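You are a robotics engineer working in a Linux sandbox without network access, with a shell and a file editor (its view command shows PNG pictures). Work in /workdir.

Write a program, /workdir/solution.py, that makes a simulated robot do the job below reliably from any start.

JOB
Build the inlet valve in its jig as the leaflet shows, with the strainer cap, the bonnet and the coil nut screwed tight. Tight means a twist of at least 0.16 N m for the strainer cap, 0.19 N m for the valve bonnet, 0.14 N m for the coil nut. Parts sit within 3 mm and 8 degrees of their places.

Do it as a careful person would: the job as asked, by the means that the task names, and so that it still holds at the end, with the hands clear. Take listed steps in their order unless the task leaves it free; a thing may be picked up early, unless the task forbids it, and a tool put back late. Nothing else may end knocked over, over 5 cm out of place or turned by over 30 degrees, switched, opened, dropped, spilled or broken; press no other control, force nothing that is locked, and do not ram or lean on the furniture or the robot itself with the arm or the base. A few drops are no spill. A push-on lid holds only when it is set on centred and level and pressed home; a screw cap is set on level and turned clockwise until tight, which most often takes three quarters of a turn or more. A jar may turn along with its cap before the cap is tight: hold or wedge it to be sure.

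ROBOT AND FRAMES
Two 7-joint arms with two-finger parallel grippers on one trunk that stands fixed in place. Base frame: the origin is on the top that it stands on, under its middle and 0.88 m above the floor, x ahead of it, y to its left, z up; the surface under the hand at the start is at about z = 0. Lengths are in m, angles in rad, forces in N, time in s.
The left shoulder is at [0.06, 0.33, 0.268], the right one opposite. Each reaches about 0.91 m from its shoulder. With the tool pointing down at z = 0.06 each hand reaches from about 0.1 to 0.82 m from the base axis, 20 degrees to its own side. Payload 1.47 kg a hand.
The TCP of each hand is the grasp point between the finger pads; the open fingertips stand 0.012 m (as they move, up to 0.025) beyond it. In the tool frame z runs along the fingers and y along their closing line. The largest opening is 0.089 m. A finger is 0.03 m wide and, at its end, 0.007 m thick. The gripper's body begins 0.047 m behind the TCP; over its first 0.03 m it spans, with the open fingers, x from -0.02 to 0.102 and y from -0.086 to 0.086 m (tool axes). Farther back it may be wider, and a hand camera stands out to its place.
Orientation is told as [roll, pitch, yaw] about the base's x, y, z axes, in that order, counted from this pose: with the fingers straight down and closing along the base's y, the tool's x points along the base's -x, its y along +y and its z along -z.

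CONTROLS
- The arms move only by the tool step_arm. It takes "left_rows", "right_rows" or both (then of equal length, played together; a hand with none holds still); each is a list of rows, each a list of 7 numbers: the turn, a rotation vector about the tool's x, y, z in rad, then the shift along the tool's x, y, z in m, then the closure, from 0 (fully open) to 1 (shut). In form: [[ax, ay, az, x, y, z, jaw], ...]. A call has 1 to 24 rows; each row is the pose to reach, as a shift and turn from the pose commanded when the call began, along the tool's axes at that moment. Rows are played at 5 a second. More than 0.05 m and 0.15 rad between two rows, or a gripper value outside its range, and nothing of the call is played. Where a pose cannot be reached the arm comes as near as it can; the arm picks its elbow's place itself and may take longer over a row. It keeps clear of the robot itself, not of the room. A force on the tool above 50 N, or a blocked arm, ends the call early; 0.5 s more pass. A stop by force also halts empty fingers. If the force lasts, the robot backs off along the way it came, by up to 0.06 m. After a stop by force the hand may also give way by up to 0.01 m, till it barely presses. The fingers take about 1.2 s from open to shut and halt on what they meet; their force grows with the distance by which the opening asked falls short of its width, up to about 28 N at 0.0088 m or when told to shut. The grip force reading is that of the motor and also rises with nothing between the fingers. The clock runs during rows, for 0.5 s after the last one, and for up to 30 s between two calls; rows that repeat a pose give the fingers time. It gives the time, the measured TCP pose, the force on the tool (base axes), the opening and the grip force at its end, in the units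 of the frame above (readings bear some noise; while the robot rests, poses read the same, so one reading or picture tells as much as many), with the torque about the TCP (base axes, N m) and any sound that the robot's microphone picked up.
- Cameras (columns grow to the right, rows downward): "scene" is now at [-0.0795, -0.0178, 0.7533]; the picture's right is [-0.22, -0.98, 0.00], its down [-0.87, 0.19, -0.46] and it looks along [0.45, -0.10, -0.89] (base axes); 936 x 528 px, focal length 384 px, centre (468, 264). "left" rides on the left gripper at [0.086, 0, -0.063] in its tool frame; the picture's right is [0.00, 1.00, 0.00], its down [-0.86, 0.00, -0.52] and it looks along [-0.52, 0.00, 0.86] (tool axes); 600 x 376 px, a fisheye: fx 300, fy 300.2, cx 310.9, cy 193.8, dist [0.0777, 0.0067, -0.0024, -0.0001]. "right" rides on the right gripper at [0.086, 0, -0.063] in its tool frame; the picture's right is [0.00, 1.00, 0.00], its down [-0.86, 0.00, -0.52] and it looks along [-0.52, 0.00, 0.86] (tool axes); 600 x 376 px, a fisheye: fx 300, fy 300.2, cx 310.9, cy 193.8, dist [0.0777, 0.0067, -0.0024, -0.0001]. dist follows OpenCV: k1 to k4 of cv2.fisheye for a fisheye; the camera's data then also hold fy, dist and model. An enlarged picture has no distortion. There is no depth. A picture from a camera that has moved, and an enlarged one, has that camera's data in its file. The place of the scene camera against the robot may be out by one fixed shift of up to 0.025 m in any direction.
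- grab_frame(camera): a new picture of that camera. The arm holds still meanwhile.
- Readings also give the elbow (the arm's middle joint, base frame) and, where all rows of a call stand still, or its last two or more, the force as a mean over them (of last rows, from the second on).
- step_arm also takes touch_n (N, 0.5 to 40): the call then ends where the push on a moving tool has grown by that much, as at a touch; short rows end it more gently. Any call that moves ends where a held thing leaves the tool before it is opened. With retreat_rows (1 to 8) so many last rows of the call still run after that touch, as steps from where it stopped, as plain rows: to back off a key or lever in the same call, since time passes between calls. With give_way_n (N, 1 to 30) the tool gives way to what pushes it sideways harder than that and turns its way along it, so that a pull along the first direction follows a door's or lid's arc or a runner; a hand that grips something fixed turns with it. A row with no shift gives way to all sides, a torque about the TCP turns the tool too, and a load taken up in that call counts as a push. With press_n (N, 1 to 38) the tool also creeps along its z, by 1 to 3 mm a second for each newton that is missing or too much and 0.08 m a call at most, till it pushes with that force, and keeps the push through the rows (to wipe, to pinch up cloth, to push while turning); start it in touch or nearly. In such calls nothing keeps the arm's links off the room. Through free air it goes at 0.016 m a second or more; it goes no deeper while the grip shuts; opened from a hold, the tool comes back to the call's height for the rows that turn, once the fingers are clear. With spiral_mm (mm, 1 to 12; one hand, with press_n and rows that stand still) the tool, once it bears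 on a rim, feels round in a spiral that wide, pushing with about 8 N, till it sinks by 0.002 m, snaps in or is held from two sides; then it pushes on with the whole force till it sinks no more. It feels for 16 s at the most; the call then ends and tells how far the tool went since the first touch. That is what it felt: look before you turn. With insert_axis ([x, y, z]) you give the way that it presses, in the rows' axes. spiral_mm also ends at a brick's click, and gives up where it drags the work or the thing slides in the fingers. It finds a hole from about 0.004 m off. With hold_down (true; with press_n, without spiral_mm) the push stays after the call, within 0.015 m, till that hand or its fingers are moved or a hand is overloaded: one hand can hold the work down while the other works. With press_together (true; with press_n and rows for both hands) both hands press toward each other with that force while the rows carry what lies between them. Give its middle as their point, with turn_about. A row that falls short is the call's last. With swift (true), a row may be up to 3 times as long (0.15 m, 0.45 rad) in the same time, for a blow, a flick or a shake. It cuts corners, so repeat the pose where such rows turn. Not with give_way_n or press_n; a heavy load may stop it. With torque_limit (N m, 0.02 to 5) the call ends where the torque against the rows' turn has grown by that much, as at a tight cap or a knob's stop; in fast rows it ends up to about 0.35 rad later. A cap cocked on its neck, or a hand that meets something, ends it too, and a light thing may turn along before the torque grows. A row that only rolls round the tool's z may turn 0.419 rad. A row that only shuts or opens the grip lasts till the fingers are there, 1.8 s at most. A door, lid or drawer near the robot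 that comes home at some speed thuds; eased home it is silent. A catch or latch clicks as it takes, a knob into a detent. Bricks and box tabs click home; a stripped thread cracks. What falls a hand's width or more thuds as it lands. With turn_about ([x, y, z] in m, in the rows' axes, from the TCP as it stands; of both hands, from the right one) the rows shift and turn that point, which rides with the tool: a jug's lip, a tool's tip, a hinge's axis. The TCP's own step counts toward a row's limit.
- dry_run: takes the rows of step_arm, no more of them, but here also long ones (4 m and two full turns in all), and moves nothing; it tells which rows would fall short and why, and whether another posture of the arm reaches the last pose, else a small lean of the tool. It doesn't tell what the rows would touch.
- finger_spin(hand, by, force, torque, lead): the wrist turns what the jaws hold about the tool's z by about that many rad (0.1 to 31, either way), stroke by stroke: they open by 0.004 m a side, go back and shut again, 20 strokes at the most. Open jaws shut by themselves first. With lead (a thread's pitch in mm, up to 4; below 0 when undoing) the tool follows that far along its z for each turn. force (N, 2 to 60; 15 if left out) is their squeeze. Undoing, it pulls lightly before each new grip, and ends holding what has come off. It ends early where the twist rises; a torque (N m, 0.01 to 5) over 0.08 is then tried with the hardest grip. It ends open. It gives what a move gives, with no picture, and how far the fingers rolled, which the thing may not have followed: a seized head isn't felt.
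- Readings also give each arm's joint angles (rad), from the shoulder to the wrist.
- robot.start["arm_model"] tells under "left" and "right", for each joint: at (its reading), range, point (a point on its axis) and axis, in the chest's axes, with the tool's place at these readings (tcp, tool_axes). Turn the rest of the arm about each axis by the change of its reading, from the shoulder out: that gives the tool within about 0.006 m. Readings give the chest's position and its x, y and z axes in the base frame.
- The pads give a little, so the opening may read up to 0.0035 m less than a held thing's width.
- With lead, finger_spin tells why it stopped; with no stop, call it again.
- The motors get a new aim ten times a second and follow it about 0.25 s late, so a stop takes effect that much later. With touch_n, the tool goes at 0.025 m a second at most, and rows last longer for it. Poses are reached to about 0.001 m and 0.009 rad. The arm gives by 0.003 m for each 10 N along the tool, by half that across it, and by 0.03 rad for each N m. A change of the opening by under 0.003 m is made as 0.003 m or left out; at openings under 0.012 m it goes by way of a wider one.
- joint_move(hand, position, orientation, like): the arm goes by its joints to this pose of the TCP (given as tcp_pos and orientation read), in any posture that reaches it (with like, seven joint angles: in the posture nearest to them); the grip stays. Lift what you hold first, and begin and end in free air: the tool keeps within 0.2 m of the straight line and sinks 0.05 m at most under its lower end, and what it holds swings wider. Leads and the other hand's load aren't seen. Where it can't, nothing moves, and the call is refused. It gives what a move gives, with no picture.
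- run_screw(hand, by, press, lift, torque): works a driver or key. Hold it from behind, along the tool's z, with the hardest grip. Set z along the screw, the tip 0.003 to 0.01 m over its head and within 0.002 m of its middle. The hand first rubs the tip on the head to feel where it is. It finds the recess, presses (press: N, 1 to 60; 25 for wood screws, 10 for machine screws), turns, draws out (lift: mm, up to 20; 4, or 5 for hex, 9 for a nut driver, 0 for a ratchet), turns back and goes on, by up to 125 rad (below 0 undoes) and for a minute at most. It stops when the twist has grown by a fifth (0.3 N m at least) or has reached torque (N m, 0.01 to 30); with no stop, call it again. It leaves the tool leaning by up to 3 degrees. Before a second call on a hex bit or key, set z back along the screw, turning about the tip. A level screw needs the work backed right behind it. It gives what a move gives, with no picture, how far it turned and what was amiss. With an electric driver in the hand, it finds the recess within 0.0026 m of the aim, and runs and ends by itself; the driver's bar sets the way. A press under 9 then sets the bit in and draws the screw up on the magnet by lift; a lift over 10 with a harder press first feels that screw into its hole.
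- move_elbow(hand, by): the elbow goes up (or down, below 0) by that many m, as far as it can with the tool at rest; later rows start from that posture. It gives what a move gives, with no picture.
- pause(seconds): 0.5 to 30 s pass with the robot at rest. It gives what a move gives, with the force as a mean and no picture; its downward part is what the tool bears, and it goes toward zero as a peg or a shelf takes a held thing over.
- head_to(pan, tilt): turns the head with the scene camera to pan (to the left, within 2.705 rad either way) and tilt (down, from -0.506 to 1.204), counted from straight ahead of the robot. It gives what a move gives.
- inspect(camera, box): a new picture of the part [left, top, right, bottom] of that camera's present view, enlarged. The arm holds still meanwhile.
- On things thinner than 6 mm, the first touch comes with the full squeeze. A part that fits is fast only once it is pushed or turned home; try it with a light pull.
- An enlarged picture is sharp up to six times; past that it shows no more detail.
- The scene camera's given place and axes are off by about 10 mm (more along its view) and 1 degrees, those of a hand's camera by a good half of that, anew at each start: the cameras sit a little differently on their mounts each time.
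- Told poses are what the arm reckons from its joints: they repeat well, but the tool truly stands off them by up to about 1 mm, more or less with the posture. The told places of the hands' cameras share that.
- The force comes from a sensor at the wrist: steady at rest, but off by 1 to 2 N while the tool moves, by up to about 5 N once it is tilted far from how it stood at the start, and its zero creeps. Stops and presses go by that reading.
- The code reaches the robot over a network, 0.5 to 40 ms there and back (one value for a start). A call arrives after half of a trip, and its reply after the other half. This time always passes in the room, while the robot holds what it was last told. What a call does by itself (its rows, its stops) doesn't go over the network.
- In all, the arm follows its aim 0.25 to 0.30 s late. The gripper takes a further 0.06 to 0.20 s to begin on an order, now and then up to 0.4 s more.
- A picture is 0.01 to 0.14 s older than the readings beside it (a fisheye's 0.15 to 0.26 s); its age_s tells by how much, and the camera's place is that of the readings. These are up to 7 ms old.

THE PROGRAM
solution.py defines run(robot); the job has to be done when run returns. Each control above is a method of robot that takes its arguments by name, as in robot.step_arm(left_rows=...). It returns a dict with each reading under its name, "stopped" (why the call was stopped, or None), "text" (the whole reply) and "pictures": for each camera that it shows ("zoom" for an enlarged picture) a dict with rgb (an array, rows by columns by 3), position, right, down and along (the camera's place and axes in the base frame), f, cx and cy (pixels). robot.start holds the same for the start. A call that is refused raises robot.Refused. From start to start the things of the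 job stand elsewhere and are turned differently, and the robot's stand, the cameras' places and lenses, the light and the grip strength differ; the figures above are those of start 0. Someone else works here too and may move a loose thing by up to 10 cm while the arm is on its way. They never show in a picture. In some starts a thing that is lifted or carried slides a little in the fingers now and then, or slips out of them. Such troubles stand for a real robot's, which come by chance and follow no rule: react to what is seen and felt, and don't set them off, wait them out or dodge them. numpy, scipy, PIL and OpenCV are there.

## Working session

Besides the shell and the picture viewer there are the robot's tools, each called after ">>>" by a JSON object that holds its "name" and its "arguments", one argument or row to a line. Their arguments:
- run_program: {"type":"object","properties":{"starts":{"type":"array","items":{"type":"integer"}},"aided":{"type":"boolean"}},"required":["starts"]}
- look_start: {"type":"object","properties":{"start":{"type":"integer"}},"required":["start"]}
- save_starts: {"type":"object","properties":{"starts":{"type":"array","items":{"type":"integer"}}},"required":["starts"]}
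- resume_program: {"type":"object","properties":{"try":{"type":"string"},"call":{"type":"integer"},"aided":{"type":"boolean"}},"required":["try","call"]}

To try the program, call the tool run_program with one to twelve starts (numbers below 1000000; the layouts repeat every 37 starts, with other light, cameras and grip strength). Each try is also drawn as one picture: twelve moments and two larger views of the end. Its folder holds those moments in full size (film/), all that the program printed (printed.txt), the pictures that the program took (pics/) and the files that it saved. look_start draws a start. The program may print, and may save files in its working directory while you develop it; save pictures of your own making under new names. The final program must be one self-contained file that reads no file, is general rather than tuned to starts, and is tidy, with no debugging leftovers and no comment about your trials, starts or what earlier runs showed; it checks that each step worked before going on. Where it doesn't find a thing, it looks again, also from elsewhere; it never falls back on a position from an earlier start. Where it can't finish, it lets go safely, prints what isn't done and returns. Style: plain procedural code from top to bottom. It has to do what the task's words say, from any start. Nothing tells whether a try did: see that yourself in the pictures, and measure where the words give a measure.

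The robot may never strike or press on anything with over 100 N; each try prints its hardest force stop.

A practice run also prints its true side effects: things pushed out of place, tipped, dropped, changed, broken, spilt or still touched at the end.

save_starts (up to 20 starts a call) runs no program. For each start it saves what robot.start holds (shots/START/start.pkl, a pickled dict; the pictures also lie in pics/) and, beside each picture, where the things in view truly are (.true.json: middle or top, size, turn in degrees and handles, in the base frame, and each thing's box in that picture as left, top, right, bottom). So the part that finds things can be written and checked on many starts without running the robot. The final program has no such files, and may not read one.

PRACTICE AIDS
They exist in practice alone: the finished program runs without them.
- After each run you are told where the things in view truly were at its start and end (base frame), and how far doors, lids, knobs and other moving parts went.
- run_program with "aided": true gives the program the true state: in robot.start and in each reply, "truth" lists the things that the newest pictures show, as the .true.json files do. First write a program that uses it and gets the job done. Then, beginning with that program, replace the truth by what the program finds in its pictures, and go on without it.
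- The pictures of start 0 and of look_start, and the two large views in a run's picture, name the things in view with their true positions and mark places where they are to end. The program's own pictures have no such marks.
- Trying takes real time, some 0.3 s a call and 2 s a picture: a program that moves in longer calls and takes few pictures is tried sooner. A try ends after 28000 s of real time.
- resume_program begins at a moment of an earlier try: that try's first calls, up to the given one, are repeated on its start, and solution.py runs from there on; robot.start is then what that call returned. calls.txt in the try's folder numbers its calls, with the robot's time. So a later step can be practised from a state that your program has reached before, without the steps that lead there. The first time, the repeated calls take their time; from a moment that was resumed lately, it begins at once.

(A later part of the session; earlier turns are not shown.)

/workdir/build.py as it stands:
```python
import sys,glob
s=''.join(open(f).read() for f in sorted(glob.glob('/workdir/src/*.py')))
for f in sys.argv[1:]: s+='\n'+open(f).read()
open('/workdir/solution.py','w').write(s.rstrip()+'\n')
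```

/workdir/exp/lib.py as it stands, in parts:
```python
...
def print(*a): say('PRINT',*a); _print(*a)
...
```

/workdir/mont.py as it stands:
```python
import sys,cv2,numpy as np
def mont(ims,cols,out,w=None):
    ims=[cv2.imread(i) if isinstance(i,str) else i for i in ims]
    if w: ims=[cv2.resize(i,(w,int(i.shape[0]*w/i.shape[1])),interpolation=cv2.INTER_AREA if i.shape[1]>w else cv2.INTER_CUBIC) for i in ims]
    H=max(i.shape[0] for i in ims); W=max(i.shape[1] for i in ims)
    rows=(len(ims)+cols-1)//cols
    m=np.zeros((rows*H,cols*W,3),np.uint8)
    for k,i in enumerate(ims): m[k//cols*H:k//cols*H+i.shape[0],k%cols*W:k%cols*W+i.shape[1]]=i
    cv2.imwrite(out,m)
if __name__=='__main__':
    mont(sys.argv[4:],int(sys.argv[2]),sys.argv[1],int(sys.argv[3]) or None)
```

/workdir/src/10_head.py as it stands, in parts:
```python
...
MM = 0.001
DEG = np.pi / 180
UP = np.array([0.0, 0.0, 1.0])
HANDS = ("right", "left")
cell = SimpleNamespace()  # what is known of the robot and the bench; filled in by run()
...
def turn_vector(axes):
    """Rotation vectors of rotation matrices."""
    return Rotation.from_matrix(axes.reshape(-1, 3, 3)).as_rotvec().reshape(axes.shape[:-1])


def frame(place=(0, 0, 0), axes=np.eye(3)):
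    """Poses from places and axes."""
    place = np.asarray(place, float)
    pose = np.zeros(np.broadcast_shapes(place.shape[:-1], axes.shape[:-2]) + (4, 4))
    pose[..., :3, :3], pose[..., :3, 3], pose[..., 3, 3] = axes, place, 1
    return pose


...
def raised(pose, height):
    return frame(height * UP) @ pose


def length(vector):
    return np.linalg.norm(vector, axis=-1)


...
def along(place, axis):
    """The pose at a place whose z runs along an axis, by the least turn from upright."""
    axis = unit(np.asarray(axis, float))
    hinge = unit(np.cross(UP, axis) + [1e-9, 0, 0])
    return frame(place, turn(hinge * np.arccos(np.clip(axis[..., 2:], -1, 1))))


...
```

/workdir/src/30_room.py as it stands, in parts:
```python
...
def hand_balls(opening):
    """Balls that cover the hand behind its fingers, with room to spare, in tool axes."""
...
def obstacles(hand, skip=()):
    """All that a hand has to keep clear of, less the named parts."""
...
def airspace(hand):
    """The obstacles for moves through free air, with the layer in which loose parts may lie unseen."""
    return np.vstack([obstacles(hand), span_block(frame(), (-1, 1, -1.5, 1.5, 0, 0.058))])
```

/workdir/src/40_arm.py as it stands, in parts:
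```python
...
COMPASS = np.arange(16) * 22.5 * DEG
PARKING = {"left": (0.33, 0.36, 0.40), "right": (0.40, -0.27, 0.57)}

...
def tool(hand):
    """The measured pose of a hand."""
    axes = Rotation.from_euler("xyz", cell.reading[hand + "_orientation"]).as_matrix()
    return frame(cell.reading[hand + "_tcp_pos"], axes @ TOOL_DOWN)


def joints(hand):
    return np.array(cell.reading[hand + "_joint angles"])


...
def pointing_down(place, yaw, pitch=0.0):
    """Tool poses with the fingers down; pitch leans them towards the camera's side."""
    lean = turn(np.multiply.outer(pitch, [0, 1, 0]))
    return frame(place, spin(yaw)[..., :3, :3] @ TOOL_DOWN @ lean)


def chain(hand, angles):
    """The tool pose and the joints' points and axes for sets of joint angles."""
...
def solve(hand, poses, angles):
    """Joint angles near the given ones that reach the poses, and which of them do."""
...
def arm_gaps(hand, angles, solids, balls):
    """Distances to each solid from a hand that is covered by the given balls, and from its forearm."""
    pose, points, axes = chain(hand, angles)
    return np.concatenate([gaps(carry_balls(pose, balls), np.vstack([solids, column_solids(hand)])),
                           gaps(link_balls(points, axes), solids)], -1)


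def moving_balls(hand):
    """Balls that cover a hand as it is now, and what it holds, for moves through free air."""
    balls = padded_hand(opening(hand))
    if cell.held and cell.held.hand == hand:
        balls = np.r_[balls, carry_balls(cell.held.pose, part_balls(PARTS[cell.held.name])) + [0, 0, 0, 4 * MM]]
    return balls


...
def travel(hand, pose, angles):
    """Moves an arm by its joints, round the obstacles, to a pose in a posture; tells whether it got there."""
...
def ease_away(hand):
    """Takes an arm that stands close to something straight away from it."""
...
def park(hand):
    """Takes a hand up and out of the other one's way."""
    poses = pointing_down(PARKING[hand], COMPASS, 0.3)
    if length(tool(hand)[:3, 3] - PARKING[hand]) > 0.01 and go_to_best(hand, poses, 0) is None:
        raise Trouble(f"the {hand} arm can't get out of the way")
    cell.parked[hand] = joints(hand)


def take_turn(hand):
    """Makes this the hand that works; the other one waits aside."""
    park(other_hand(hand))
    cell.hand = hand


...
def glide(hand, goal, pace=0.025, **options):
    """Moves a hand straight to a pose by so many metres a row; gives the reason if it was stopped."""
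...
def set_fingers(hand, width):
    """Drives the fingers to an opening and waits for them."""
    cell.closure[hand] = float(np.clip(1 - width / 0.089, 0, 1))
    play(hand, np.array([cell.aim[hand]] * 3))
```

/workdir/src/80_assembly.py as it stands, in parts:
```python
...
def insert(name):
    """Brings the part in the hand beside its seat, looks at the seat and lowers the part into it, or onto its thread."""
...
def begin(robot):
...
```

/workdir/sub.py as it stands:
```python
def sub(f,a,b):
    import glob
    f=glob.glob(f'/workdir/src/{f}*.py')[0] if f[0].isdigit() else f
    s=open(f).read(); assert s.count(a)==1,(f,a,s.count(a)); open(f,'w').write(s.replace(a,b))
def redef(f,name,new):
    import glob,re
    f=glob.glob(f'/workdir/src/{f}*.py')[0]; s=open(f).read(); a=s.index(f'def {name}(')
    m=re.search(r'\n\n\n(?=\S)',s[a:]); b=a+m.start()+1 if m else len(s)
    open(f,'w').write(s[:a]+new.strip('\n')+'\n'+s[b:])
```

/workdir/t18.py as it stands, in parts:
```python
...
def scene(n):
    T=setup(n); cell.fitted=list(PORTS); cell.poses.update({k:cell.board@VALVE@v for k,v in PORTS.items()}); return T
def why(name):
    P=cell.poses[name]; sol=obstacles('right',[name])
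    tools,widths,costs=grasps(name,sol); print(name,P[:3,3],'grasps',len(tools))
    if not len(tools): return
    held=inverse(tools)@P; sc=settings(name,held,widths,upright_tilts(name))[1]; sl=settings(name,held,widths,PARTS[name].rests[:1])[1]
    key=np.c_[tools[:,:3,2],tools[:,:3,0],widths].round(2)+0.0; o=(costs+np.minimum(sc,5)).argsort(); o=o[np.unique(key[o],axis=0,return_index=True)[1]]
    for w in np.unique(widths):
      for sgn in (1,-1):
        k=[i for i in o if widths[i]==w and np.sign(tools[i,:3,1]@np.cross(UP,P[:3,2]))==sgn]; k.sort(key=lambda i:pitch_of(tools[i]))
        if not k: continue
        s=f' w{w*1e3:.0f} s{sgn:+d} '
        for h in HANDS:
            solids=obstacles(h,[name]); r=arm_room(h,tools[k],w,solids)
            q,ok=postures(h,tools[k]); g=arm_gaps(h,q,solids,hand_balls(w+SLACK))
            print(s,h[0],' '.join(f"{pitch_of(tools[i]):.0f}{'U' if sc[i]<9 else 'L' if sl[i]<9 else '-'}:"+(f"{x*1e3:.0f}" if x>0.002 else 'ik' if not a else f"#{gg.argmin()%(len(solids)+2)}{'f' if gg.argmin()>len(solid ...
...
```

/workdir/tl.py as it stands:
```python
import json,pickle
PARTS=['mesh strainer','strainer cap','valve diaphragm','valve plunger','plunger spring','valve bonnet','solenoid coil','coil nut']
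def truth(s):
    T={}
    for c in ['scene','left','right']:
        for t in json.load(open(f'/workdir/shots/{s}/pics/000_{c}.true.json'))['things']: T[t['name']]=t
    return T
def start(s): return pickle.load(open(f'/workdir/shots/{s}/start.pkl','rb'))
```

```bash
cd /workdir && ls shots/7 shots/7/pics runs | head -120 | tr '\n' ' '; python3 - <<'E'
import tl
for n in (7,23,31,35,6):
    T=tl.truth(n); print(n)
    for k,t in T.items():
        if any(w in k for w in ('strainer','spring','bonnet','carton')): print('  ',k,t['centre'],t.get('tilt'),t.get('yaw'),t['size'])
E
```

```text
runs: 003_start3 004_start3 005_start3 006_start3 007_start13 008_start33 009_start33 010_start33 011_start33 012_start0 012_start16 012_start23 012_start4 013_start37 013_start41 013_start53 013_start57 013_start60 013_start65 014_start105 014_start109 014_start77 014_start81 014_start82 014_start84 014_start88 014_start90 014_start91 014_start97 014_start98 014_start99 015_start98 016_start98 017_start42 017_start50 017_start70 018_start50 019_start50 020_start50 021_start42 022_start42 023_start42 024_start1110 024_start1111 024_start1112 024_start1113 024_start1114 024_start1115 024_start1116 024_start1118 024_start1119 024_start1121 024_start1122 024_start1124 028_start1110 028_start1111 028_start1113 028_start1114 028_start1116 028_start1118 028_start1119 028_start1121  shots/7: pics start.pkl  shots/7/pics: 000_left.json 000_left.png 000_left.true.json 000_right.json 000_right.png 000_right.true.json 000_scene.json 000_scene.png 000_scene.true.json 7
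   mesh strainer [0.41, 0.148, 0.008] 90 -32.0 [0.015, 0.015, 0.036]
   plunger spring [0.326, -0.121, 0.02] 0 -43.0 [0.012, 0.012, 0.016]
   strainer cap [0.202, -0.196, 0.024] 0 59.0 [0.032, 0.032, 0.024]
   valve bonnet [0.406, -0.33, 0.029] 113 -176.0 [0.05, 0.05, 0.071]
23
   mesh strainer [0.415, 0.142, 0.008] 90 0.0 [0.015, 0.015, 0.036]
   plunger spring [0.219, -0.37, 0.006] 90 -167.0 [0.012, 0.012, 0.016]
   strainer cap [0.133, -0.098, 0.016] 90 -83.0 [0.032, 0.032, 0.024]
   valve bonnet [0.402, 0.025, 0.029] 113 -56.0 [0.05, 0.05, 0.071]
   water panel carton [0.323, 0.338, 0.082] 0 -90.0 [0.346, 0.264, 0.05]
31
   mesh strainer [0.431, -0.11, 0.03] 0 -136.0 [0.015, 0.015, 0.036]
   plunger spring [0.25, -0.373, 0.006] 90 -180.0 [0.012, 0.012, 0.016]
   strainer cap [0.372, 0.036, 0.024] 0 -109.0 [0.032, 0.032, 0.024]
   valve bonnet [0.196, -0.048, 0.029] 113 39.0 [0.05, 0.05, 0.071]
35
   mesh strainer [0.337, -0.069, 0.03] 0 -10.0 [0.015, 0.015, 0.036]
   plunger spring [0.312, -0.387, 0.006] 90 -179.0 [0.012, 0.012, 0.016]
   strainer cap [0.42, -0.048, 0.024] 0 -176.0 [0.032, 0.032, 0.024]
   valve bonnet [0.434, -0.167, 0.023] 96 166.0 [0.05, 0.05, 0.071]
6
   mesh strainer [0.395, -0.007, 0.03] 0 51.0 [0.015, 0.015, 0.036]
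   plunger spring [0.451, -0.258, 0.008] 0 -104.0 [0.012, 0.012, 0.016]
   strainer cap [0.24, 0.116, 0.024] 0 92.0 [0.032, 0.032, 0.024]
   valve bonnet [0.2, -0.305, 0.029] 113 -64.0 [0.05, 0.05, 0.071]
```

>>> {"name": "look_start", "arguments": {
  "start": 7
}}

```text
t: 0.0
left_tcp_pos: [0.4625, -0.0057, 0.3644]
left_orientation: [0.0, 0.0, 0.0]
left_contact_force: [0.0, 0.0, 0.0]
left_wrist_torque: [0.0, 0.0, 0.0]
left_grip_width: 0.0888
left_gripper_force: 0.1
left_joint angles: [0.45, 0.183, 0.283, 1.433, -0.051, 1.534, -2.412]
left_elbow: [0.146, 0.2721, 0.5469]
right_tcp_pos: [0.3422, -0.3118, 0.3667]
right_orientation: [0.0, 0.0, -0.002]
right_contact_force: [0.0, 0.0, 0.0]
right_wrist_torque: [0.0, 0.0, 0.0]
right_grip_width: 0.0888
right_gripper_force: 0.1
right_joint angles: [0.995, -0.833, -0.543, 2.187, -0.394, 1.698, -2.585]
right_elbow: [-0.0189, -0.5011, 0.4991]
chest position: [0.0001, 0.0001, 0.2679]
chest axes: [[1.0, -0.0002, 0.0], [0.0002, 1.0, 0.0], [0.0, 0.0, 1.0]]
head pan, tilt: [-0.211, 1.086]
pictures: runs/029_start7/pics/000_scene.png, runs/029_start7/pics/000_right.png, runs/029_start7/pics/000_left.png
```

```bash
cd /workdir && python3 - <<'E'
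import cv2,numpy as np
a=cv2.imread('shots/7/pics/000_scene.png'); b=cv2.imread('shots/23/pics/000_scene.png'); c=cv2.imread('shots/7/pics/000_left.png')
a=cv2.resize(a[60:400,250:720],None,fx=1.6,fy=1.6,interpolation=cv2.INTER_CUBIC); b=cv2.resize(b[60:400,250:720],None,fx=1.6,fy=1.6,interpolation=cv2.INTER_CUBIC)
cv2.imwrite('pics/a.png',np.hstack([a,b]))
E
python3 - <<'E'
import sys; sys.path.insert(0,'/workdir')
from dev import *
import tl
for n in range(37):
    T=tl.truth(n)
    if 'water panel carton' in T: print(n,T['water panel carton']['centre'],T['water panel carton']['yaw'],end=' | ')
E
ls runs/014_start81; grep -l . runs/01*_start*/shots.pkl | head -40 | tr '\n' ' '
```

```text
1 [0.323, 0.338, 0.082] -90.0 | 3 [0.323, 0.338, 0.082] -90.0 | 4 [0.323, 0.338, 0.082] -90.0 | 8 [0.323, 0.338, 0.082] -90.0 | 11 [0.323, 0.338, 0.082] -90.0 | 14 [0.323, 0.338, 0.082] -90.0 | 15 [0.323, 0.338, 0.082] -90.0 | 16 [0.323, 0.288, 0.082] -90.0 | 18 [0.323, 0.338, 0.082] -90.0 | 20 [0.323, 0.288, 0.082] -90.0 | 21 [0.323, 0.338, 0.082] -90.0 | 22 [0.323, 0.338, 0.082] -90.0 | 23 [0.323, 0.338, 0.082] -90.0 | 27 [0.323, 0.338, 0.082] -90.0 | 28 [0.323, 0.288, 0.082] -90.0 | 30 [0.323, 0.338, 0.082] -90.0 | 33 [0.323, 0.338, 0.082] -90.0 | cal.pkl
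calls.txt
film
film.png
pics
printed.txt
shots.pkl
solution.py
truth.pkl
runs/011_start33/shots.pkl runs/012_start0/shots.pkl runs/012_start16/shots.pkl runs/012_start23/shots.pkl runs/012_start4/shots.pkl runs/013_start37/shots.pkl runs/013_start41/shots.pkl runs/013_start53/shots.pkl runs/013_start57/shots.pkl runs/013_start60/shots.pkl runs/013_start65/shots.pkl runs/014_start105/shots.pkl runs/014_start109/shots.pkl runs/014_start77/shots.pkl runs/014_start81/shots.pkl runs/014_start82/shots.pkl runs/014_start84/shots.pkl runs/014_start88/shots.pkl runs/014_start90/shots.pkl runs/014_start91/shots.pkl runs/014_start97/shots.pkl runs/014_start98/shots.pkl runs/014_start99/shots.pkl runs/017_start42/shots.pkl runs/017_start50/shots.pkl runs/017_start70/shots.pkl runs/018_start50/shots.pkl runs/019_start50/shots.pkl 
```

View /workdir/pics/a.png

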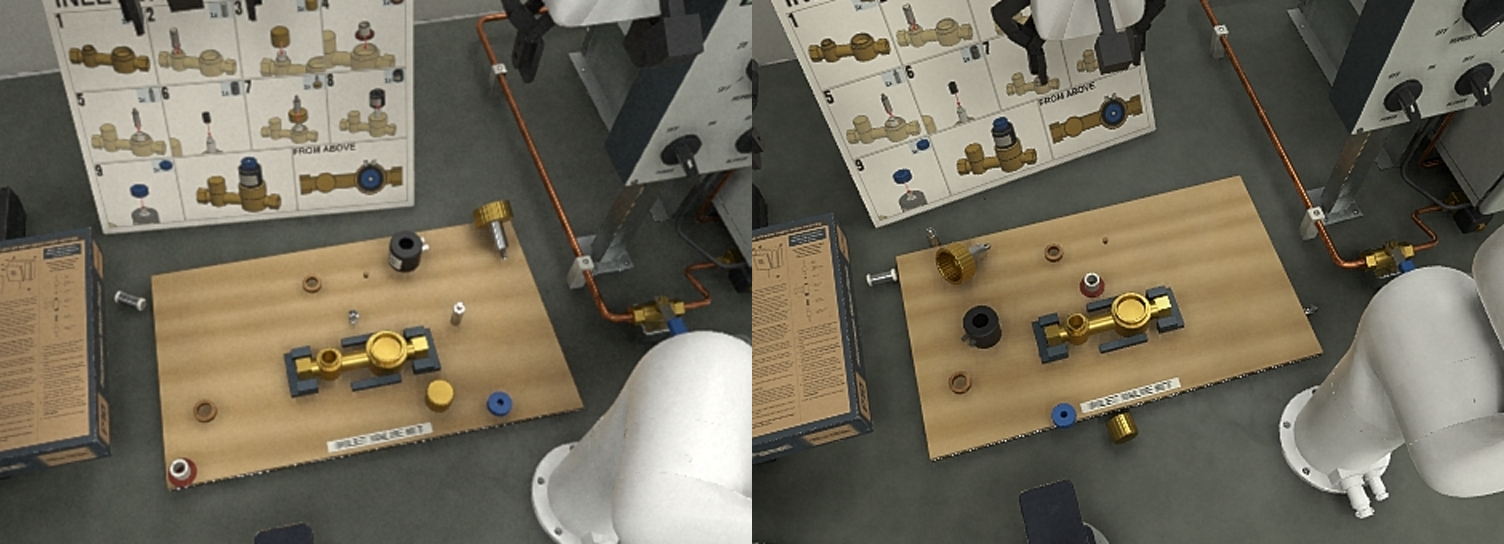

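```bash
cd /workdir && python3 - <<'E'
from sub import *
redef('40','postures','''
def postures(hand, poses, style=STYLES[0]):
    """Joint angles of a style for tool poses, and which of them reach."""
    model = cell.robot.start["arm_model"][hand]
    wrist = poses[..., :3, 3] - 0.25 * poses[..., :3, 2] - model["point"][0]
    angles = np.zeros(wrist.shape[:-1] + (7,)) + style
    angles[..., 0] += np.sign(model["axis"][0][2]) * np.arctan2(wrist[..., 1], wrist[..., 0])
    pose, _, axes = chain(hand, angles)
    level = along(UP, -poses[..., :3, 2])[..., :3, :3] @ pose[..., :3, 0:1]
    sine = (np.cross(level[..., 0], poses[..., :3, 0]) * poses[..., :3, 2]).sum(-1)
    roll = np.arctan2(sine, (level[..., 0] * poses[..., :3, 0]).sum(-1))
    angles[..., 6] = roll * np.sign((axes[..., 6, :] * pose[..., :3, 2]).sum(-1))
    return solve(hand, poses, angles)
''')
sub('40','''PARKING =''','''# Joint angles to start from: the elbow up, the elbow to either side, and the wrist turned over.
STYLES = np.array([(0, -0.2, 0, 2.2, 0, 1.0, 0),
                   (0.6, 0.4, -0.6, 2.3, 0.3, 0.8, 0), (-0.6, 0.4, 0.6, 2.3, -0.3, 0.8, 0),
                   (1.2, 0.6, -1.2, 2.4, 0.7, 0.8, 0), (-1.2, 0.6, 1.2, 2.4, -0.7, 0.8, 0),
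                   (0.7, -0.3, -0.7, 2.6, 2.8, -0.8, 0), (-0.7, -0.3, 0.7, 2.6, -2.8, -0.8, 0)])
PARKING =''')
E
cat > t21.py <<'E'
from t18 import *
T=scene(23)
for h in HANDS:
  s=1 if h=='right' else -1
  for p,yaw in (([0.2186,-0.369*s,0.03],-78),([0.40,-0.33*s,0.04],5)):
    for st in STYLES:
        P=pointing_down(p,np.array([yaw,yaw+180])*DEG); q,ok=postures(h,P,st)
        print(h,p,q[0].round(2),ok,(arm_gaps(h,q,obstacles(h),hand_balls(0.022)).min(-1)*1e3).round(),arm_gaps(h,q,obstacles(h),hand_balls(0.022)).argmin(-1))
E
python3 t21.py
```

```text
right [0.2186, -0.369, 0.03] [-0.24 -1.62  0.    3.08 -0.    1.29 -2.02] [False False] [-1. -1.] [32 32]
right [0.2186, -0.369, 0.03] [-0.17 -1.29 -0.61  3.08 -0.67  1.09 -1.8 ] [False False] [6. 6.] [8 8]
right [0.2186, -0.369, 0.03] [-0.31 -1.29  0.61  3.08  0.67  1.09 -2.25] [False False] [40.  2.] [32  6]
right [0.2186, -0.369, 0.03] [ 2.43  1.98 -1.32  3.08  1.74  2.26 -2.67] [False False] [-22. -22.] [55 55]
right [0.2186, -0.369, 0.03] [-2.91  1.98  1.32  3.08 -1.74  2.26 -1.38] [False False] [-13. -10.] [13 13]
right [0.2186, -0.369, 0.03] [ 0.51 -0.07 -0.7   2.8   2.97 -0.4   1.29] [False False] [-30. -30.] [41 41]
right [0.2186, -0.369, 0.03] [-1.   -0.07  0.7   2.8  -2.97 -0.4   0.95] [False False] [-23. -23.] [41 41]
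right [0.4, -0.33, 0.04] [-0.   -0.02  0.    2.72  0.    0.45  2.97] [False  True] [-25. -25.] [39 39]
right [0.4, -0.33, 0.04] [ 0.59 -0.03 -0.6   2.72 -0.03  0.45  2.97] [False  True] [-27. -27.] [39 39]
right [0.4, -0.33, 0.04] [-0.59 -0.03  0.6   2.72  0.03  0.45 -2.97] [False  True] [-23. -23.] [39 39]
right [0.4, -0.33, 0.04] [ 1.65  0.56 -1.53  2.64  0.94  0.72  2.38] [ True  True] [23. 23.] [6 6]
right [0.4, -0.33, 0.04] [-1.65  0.56  1.53  2.64 -0.94  0.72 -2.55] [ True  True] [-74. -74.] [39 39]
right [0.4, -0.33, 0.04] [ 0.49  0.45 -0.62  2.06  2.97 -0.74 -0.46] [False False] [-27. -26.] [9 6]
right [0.4, -0.33, 0.04] [-0.49  0.45  0.62  2.06 -2.97 -0.74  0.29] [False False] [-42. -32.] [39 39]
left [0.2186, 0.369, 0.03] [-0.24 -1.62  0.    3.08  0.    1.3   1.54] [False False] [-5. -4.] [32 32]
left [0.2186, 0.369, 0.03] [-0.17 -1.3  -0.61  3.08 -0.67  1.1   1.76] [False False] [40. 40.] [32 32]
left [0.2186, 0.369, 0.03] [-0.31 -1.29  0.61  3.08  0.67  1.09  1.32] [False False] [40. 40.] [32 32]
left [0.2186, 0.369, 0.03] [ 2.43  1.98 -1.32  3.08  1.73  2.27  0.9 ] [False False] [-59. -59.] [4 4]
left [0.2186, 0.369, 0.03] [-2.91  1.98  1.32  3.08 -1.74  2.26  2.18] [False False] [-43. -43.] [4 4]
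left [0.2186, 0.369, 0.03] [ 0.52 -0.07 -0.7   2.8   2.97 -0.4  -1.43] [False False] [-40. -40.] [4 4]
left [0.2186, 0.369, 0.03] [-1.   -0.07  0.7   2.8  -2.97 -0.4  -1.77] [False False] [-40. -40.] [4 4]
left [0.4, 0.33, 0.04] [ 0.   -0.02 -0.    2.72 -0.    0.45 -2.97] [False  True] [-37. -37.] [4 4]
left [0.4, 0.33, 0.04] [ 0.59 -0.03 -0.6   2.72 -0.03  0.45  2.97] [False  True] [-37. -37.] [4 4]
left [0.4, 0.33, 0.04] [-0.59 -0.03  0.6   2.72  0.03  0.45 -2.97] [False  True] [-37. -37.] [4 4]
left [0.4, 0.33, 0.04] [ 1.65  0.56 -1.53  2.64  0.94  0.72  2.55] [ True  True] [-37. -37.] [4 4]
left [0.4, 0.33, 0.04] [-1.65  0.56  1.53  2.64 -0.94  0.72 -2.38] [ True  True] [-37. -37.] [4 4]
left [0.4, 0.33, 0.04] [ 0.49  0.45 -0.62  2.06  2.97 -0.74 -0.29] [False False] [-28. -38.] [4 4]
left [0.4, 0.33, 0.04] [-0.49  0.45  0.62  2.06 -2.97 -0.74  0.46] [False False] [-27. -41.] [4 4]
```

```bash
cd /workdir && cat > exp/p5.py <<'E'
def solve2(hand, poses, angles, w):
    low, high = np.array(cell.robot.start["arm_model"][hand]["range"]).T
    angles=np.array(angles); k=w; swivel=angles[k]
    for _ in range(60):
        pose, points, axes = chain(hand, angles)
        twist = turn_vector(poses[:3, :3] @ pose[:3, :3].T)
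        error = np.r_[poses[:3, 3] - pose[:3, 3], 0.3 * twist, 0.01*(swivel-angles[k]) if k else 0]
        slopes = np.c_[np.cross(axes, pose[:3, 3] - points), 0.3 * axes, 0.01*np.eye(7)[:,k]*(k>0)]
        step = np.linalg.solve(slopes @ slopes.T + 2e-5 * np.eye(7), slopes @ error)
        angles = np.clip(angles + step / max(1, np.abs(step).max() / 0.3), low + 0.08, high - 0.08)
    return angles, length(error[:6])<1e-3
def run(robot):
    try:
        begin(robot); cell.board=frame([0.3,-0.12,0]); cell.leaflet=frame([0.5,-0.12,0])
        park('left'); ease_away('right'); take_turn('right'); h='right'
        for p,yaw,seed,k in [([0.38,-0.28,0.14],185,(1.2,0.6,-1.2,2.4,0.9,0.8,-0.8),4),([0.36,-0.1,0.14],185,(-0.4,0.6,1.2,2.4,-0.9,0.8,0.8),4),
                             ([0.2186,-0.33,0.16],180,(0.7,0.2,-0.7,2.7,2.6,-0.5,-1),4),([0.2186,-0.369,0.16],102,(-0.7,0.2,0.7,2.7,-2.6,-0.5,-1),4),([0.2186,-0.369,0.16],102,(0.7,0.2,-0.7,2.7,2.0,-0.5,-1),4)]:
            P=pointing_down(p,yaw*DEG); q,ok=solve2(h,P,np.array(seed,float),k)
            print('goal',p,q.round(2),ok,arm_gaps(h,q,airspace(h),moving_balls(h)).min().round(3))
            if not ok: continue
            set_fingers(h,0.022)
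            r=travel(h,P,q); print(' travel',r,joints(h).round(2))
            if not r: continue
            q=joints(h)
            for dz in (-0.035,-0.07,0):
                G=raised(P,dz); st=glide(h,G,5*MM,touch_n=5)
                print('  dz',dz,st,joints(h).round(2),'minnorm',solve2(h,G,q,0)[0].round(2),'err',((tool(h)-G)[:3,3]*1e3).round(1)); q=joints(h)
    except Exception: print(traceback.format_exc())
E
python3 build.py exp/lib.py exp/p5.py
```

```text
(no output)
```

>>> {"name": "run_program", "arguments": {
  "starts": [1112],
  "aided": true
}}

```text
start 1112: the program ran to its end; ended at 79 s after 43 calls; force stops 0; side effects: none; picture: runs/030_start1112/film.png
truly, at the start (base frame, m): mesh strainer middle [0.352, 0.091, 0.03], turned 136.0 degrees; valve diaphragm middle [0.354, -0.151, 0.022], turned -43.0 degrees; valve plunger middle [0.204, -0.039, 0.033], turned 57.0 degrees; plunger spring middle [0.285, -0.266, 0.02], turned 63.0 degrees; solenoid coil middle [0.384, -0.359, 0.03], turned -142.0 degrees; strainer cap middle [0.266, 0.117, 0.024], turned 102.0 degrees; valve bonnet middle [0.205, -0.344, 0.029], turned -161.0 degrees; coil nut middle [0.282, -0.009, 0.019], turned -149.0 degrees; power switch middle [0.314, -0.445, 0.246], turned to 0.0 degrees (shut 0.0, open 70.0); blower switch middle [0.314, -0.525, 0.246], turned to 0.0 degrees (shut 0.0, open 70.0); water valve lever middle [0.206, -0.475, 0.065], turned to 0.0 degrees (shut 0.0, open 90.0); inlet valve body middle [0.265, -0.119, 0.03], turned -90.0 degrees; valve kit board middle [0.3, -0.12, 0.015], turned -90.0 degrees; valve leaflet middle [0.622, -0.021, 0.133], turned -87.0 degrees; humidifier door middle [0.268, -0.789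, 0.297], turned to 0.1 degrees (shut 0.0, open 112.0); scaly water panel middle [0.338, -0.79, 0.274], turned -90.0 degrees
truly, at the end (base frame, m): mesh strainer middle [0.352, 0.091, 0.03], turned 136.0 degrees; valve diaphragm middle [0.354, -0.151, 0.022], turned -43.0 degrees; valve plunger middle [0.204, -0.039, 0.033], turned 57.0 degrees; plunger spring middle [0.285, -0.266, 0.02], turned 63.0 degrees; solenoid coil middle [0.384, -0.359, 0.03], turned -142.0 degrees; strainer cap middle [0.266, 0.117, 0.024], turned 102.0 degrees; valve bonnet middle [0.206, -0.347, 0.029], turned -143.0 degrees; coil nut middle [0.282, -0.009, 0.019], turned -149.0 degrees; power switch middle [0.314, -0.445, 0.246], turned to 0.0 degrees (shut 0.0, open 70.0); humidity dial middle [0.315, -0.485, 0.348], turned to 0.0 degrees (shut 0.0, open 270.0); water valve lever middle [0.206, -0.475, 0.065], turned to 0.0 degrees (shut 0.0, open 90.0); water panel carton middle [0.323, 0.338, 0.082], turned -90.0 degrees; inlet valve body middle [0.265, -0.119, 0.03], turned -90.0 degrees; valve kit board middle [0.3, -0.12, 0.015], turned -90.0 degrees; new pad frame middle [0.392, 0.421, 0.029], turned -92.0 degrees; humidifier door middle [0.268, -0.789, 0.297], turned to 0.1 degrees (shut 0.0, open 112.0)
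truly, parts that move: power switch turns from 0 (shut) to 70 (open) degrees: 0 at the start, 0 to 0 on the way, 0 at the end; blower switch turns from 0 (shut) to 70 (open) degrees: 0 at the start, 0 to 0 on the way, 0 at the end; water valve lever turns from 0 (shut) to 90 (open) degrees: 0 at the start, 0 to 0 on the way, 0 at the end; humidifier door turns from 0 (shut) to 112 (open) degrees: 0.1 at the start, 0.1 to 0.1 on the way, 0.1 at the end; humidity dial turns from 0 (shut) to 270 (open) degrees: 0 at the start, 0 to 0 on the way, 0 at the end
goal [0.38, -0.28, 0.14] [ 2.06  0.94 -1.99  2.61  0.9   1.22 -0.65] True -0.023
 travel True [ 2.06  0.94 -2.    2.61  0.91  1.22 -0.65]
  dz -0.035 None [ 2.02  0.9  -1.87  2.65  0.99  1.12 -0.68] minnorm [ 2.02  0.9  -1.87  2.64  0.98  1.12 -0.67] err [0.3 0.1 0.1]
  dz -0.07 None [ 1.96  0.86 -1.73  2.67  1.08  1.02 -0.71] minnorm [ 1.96  0.86 -1.73  2.67  1.07  1.01 -0.71] err [-0.1  0.1 -0.1]
  dz 0 None [ 2.06  0.94 -2.    2.61  0.9   1.22 -0.65] minnorm [ 2.08  0.91 -2.    2.61  0.88  1.2  -0.63] err [ 0.3 -0.3  0.2]
goal [0.36, -0.1, 0.14] [-1.05  0.85  1.83  2.43 -0.9   1.18  1.26] True -0.056
 travel False [ 2.06  0.93 -2.    2.61  0.9   1.22 -0.65]
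goal [0.2186, -0.33, 0.16] [ 1.18 -0.77 -0.72  2.75  2.6  -1.09 -2.25] True -0.003
 travel True [ 1.19 -0.77 -0.73  2.74  2.6  -1.1  -2.24]
  dz -0.035 None [ 1.21 -0.7  -0.8   2.8   2.54 -0.96 -2.22] minnorm [ 1.2  -0.71 -0.8   2.81  2.54 -0.96 -2.22] err [0.6 0.4 0.2]
  dz -0.07 None [ 1.25 -0.6  -0.89  2.85  2.49 -0.81 -2.2 ] minnorm [ 1.24 -0.61 -0.89  2.86  2.49 -0.81 -2.2 ] err [0.  0.4 0.1]
  dz 0 None [ 1.2  -0.78 -0.73  2.74  2.59 -1.1  -2.23] minnorm [ 1.19 -0.78 -0.72  2.75  2.59 -1.1  -2.24] err [0.1 0.5 0.2]
goal [0.2186, -0.369, 0.16] [-1.42 -0.75  0.73  2.73 -2.6  -1.08 -2.89] True -0.026
 travel False [-1.05 -0.77  0.08  2.62 -2.48 -1.24 -2.81]
goal [0.2186, -0.369, 0.16] [ 1.94 -1.79 -0.75  2.87  2.33 -1.58 -0.04] False -0.043
```

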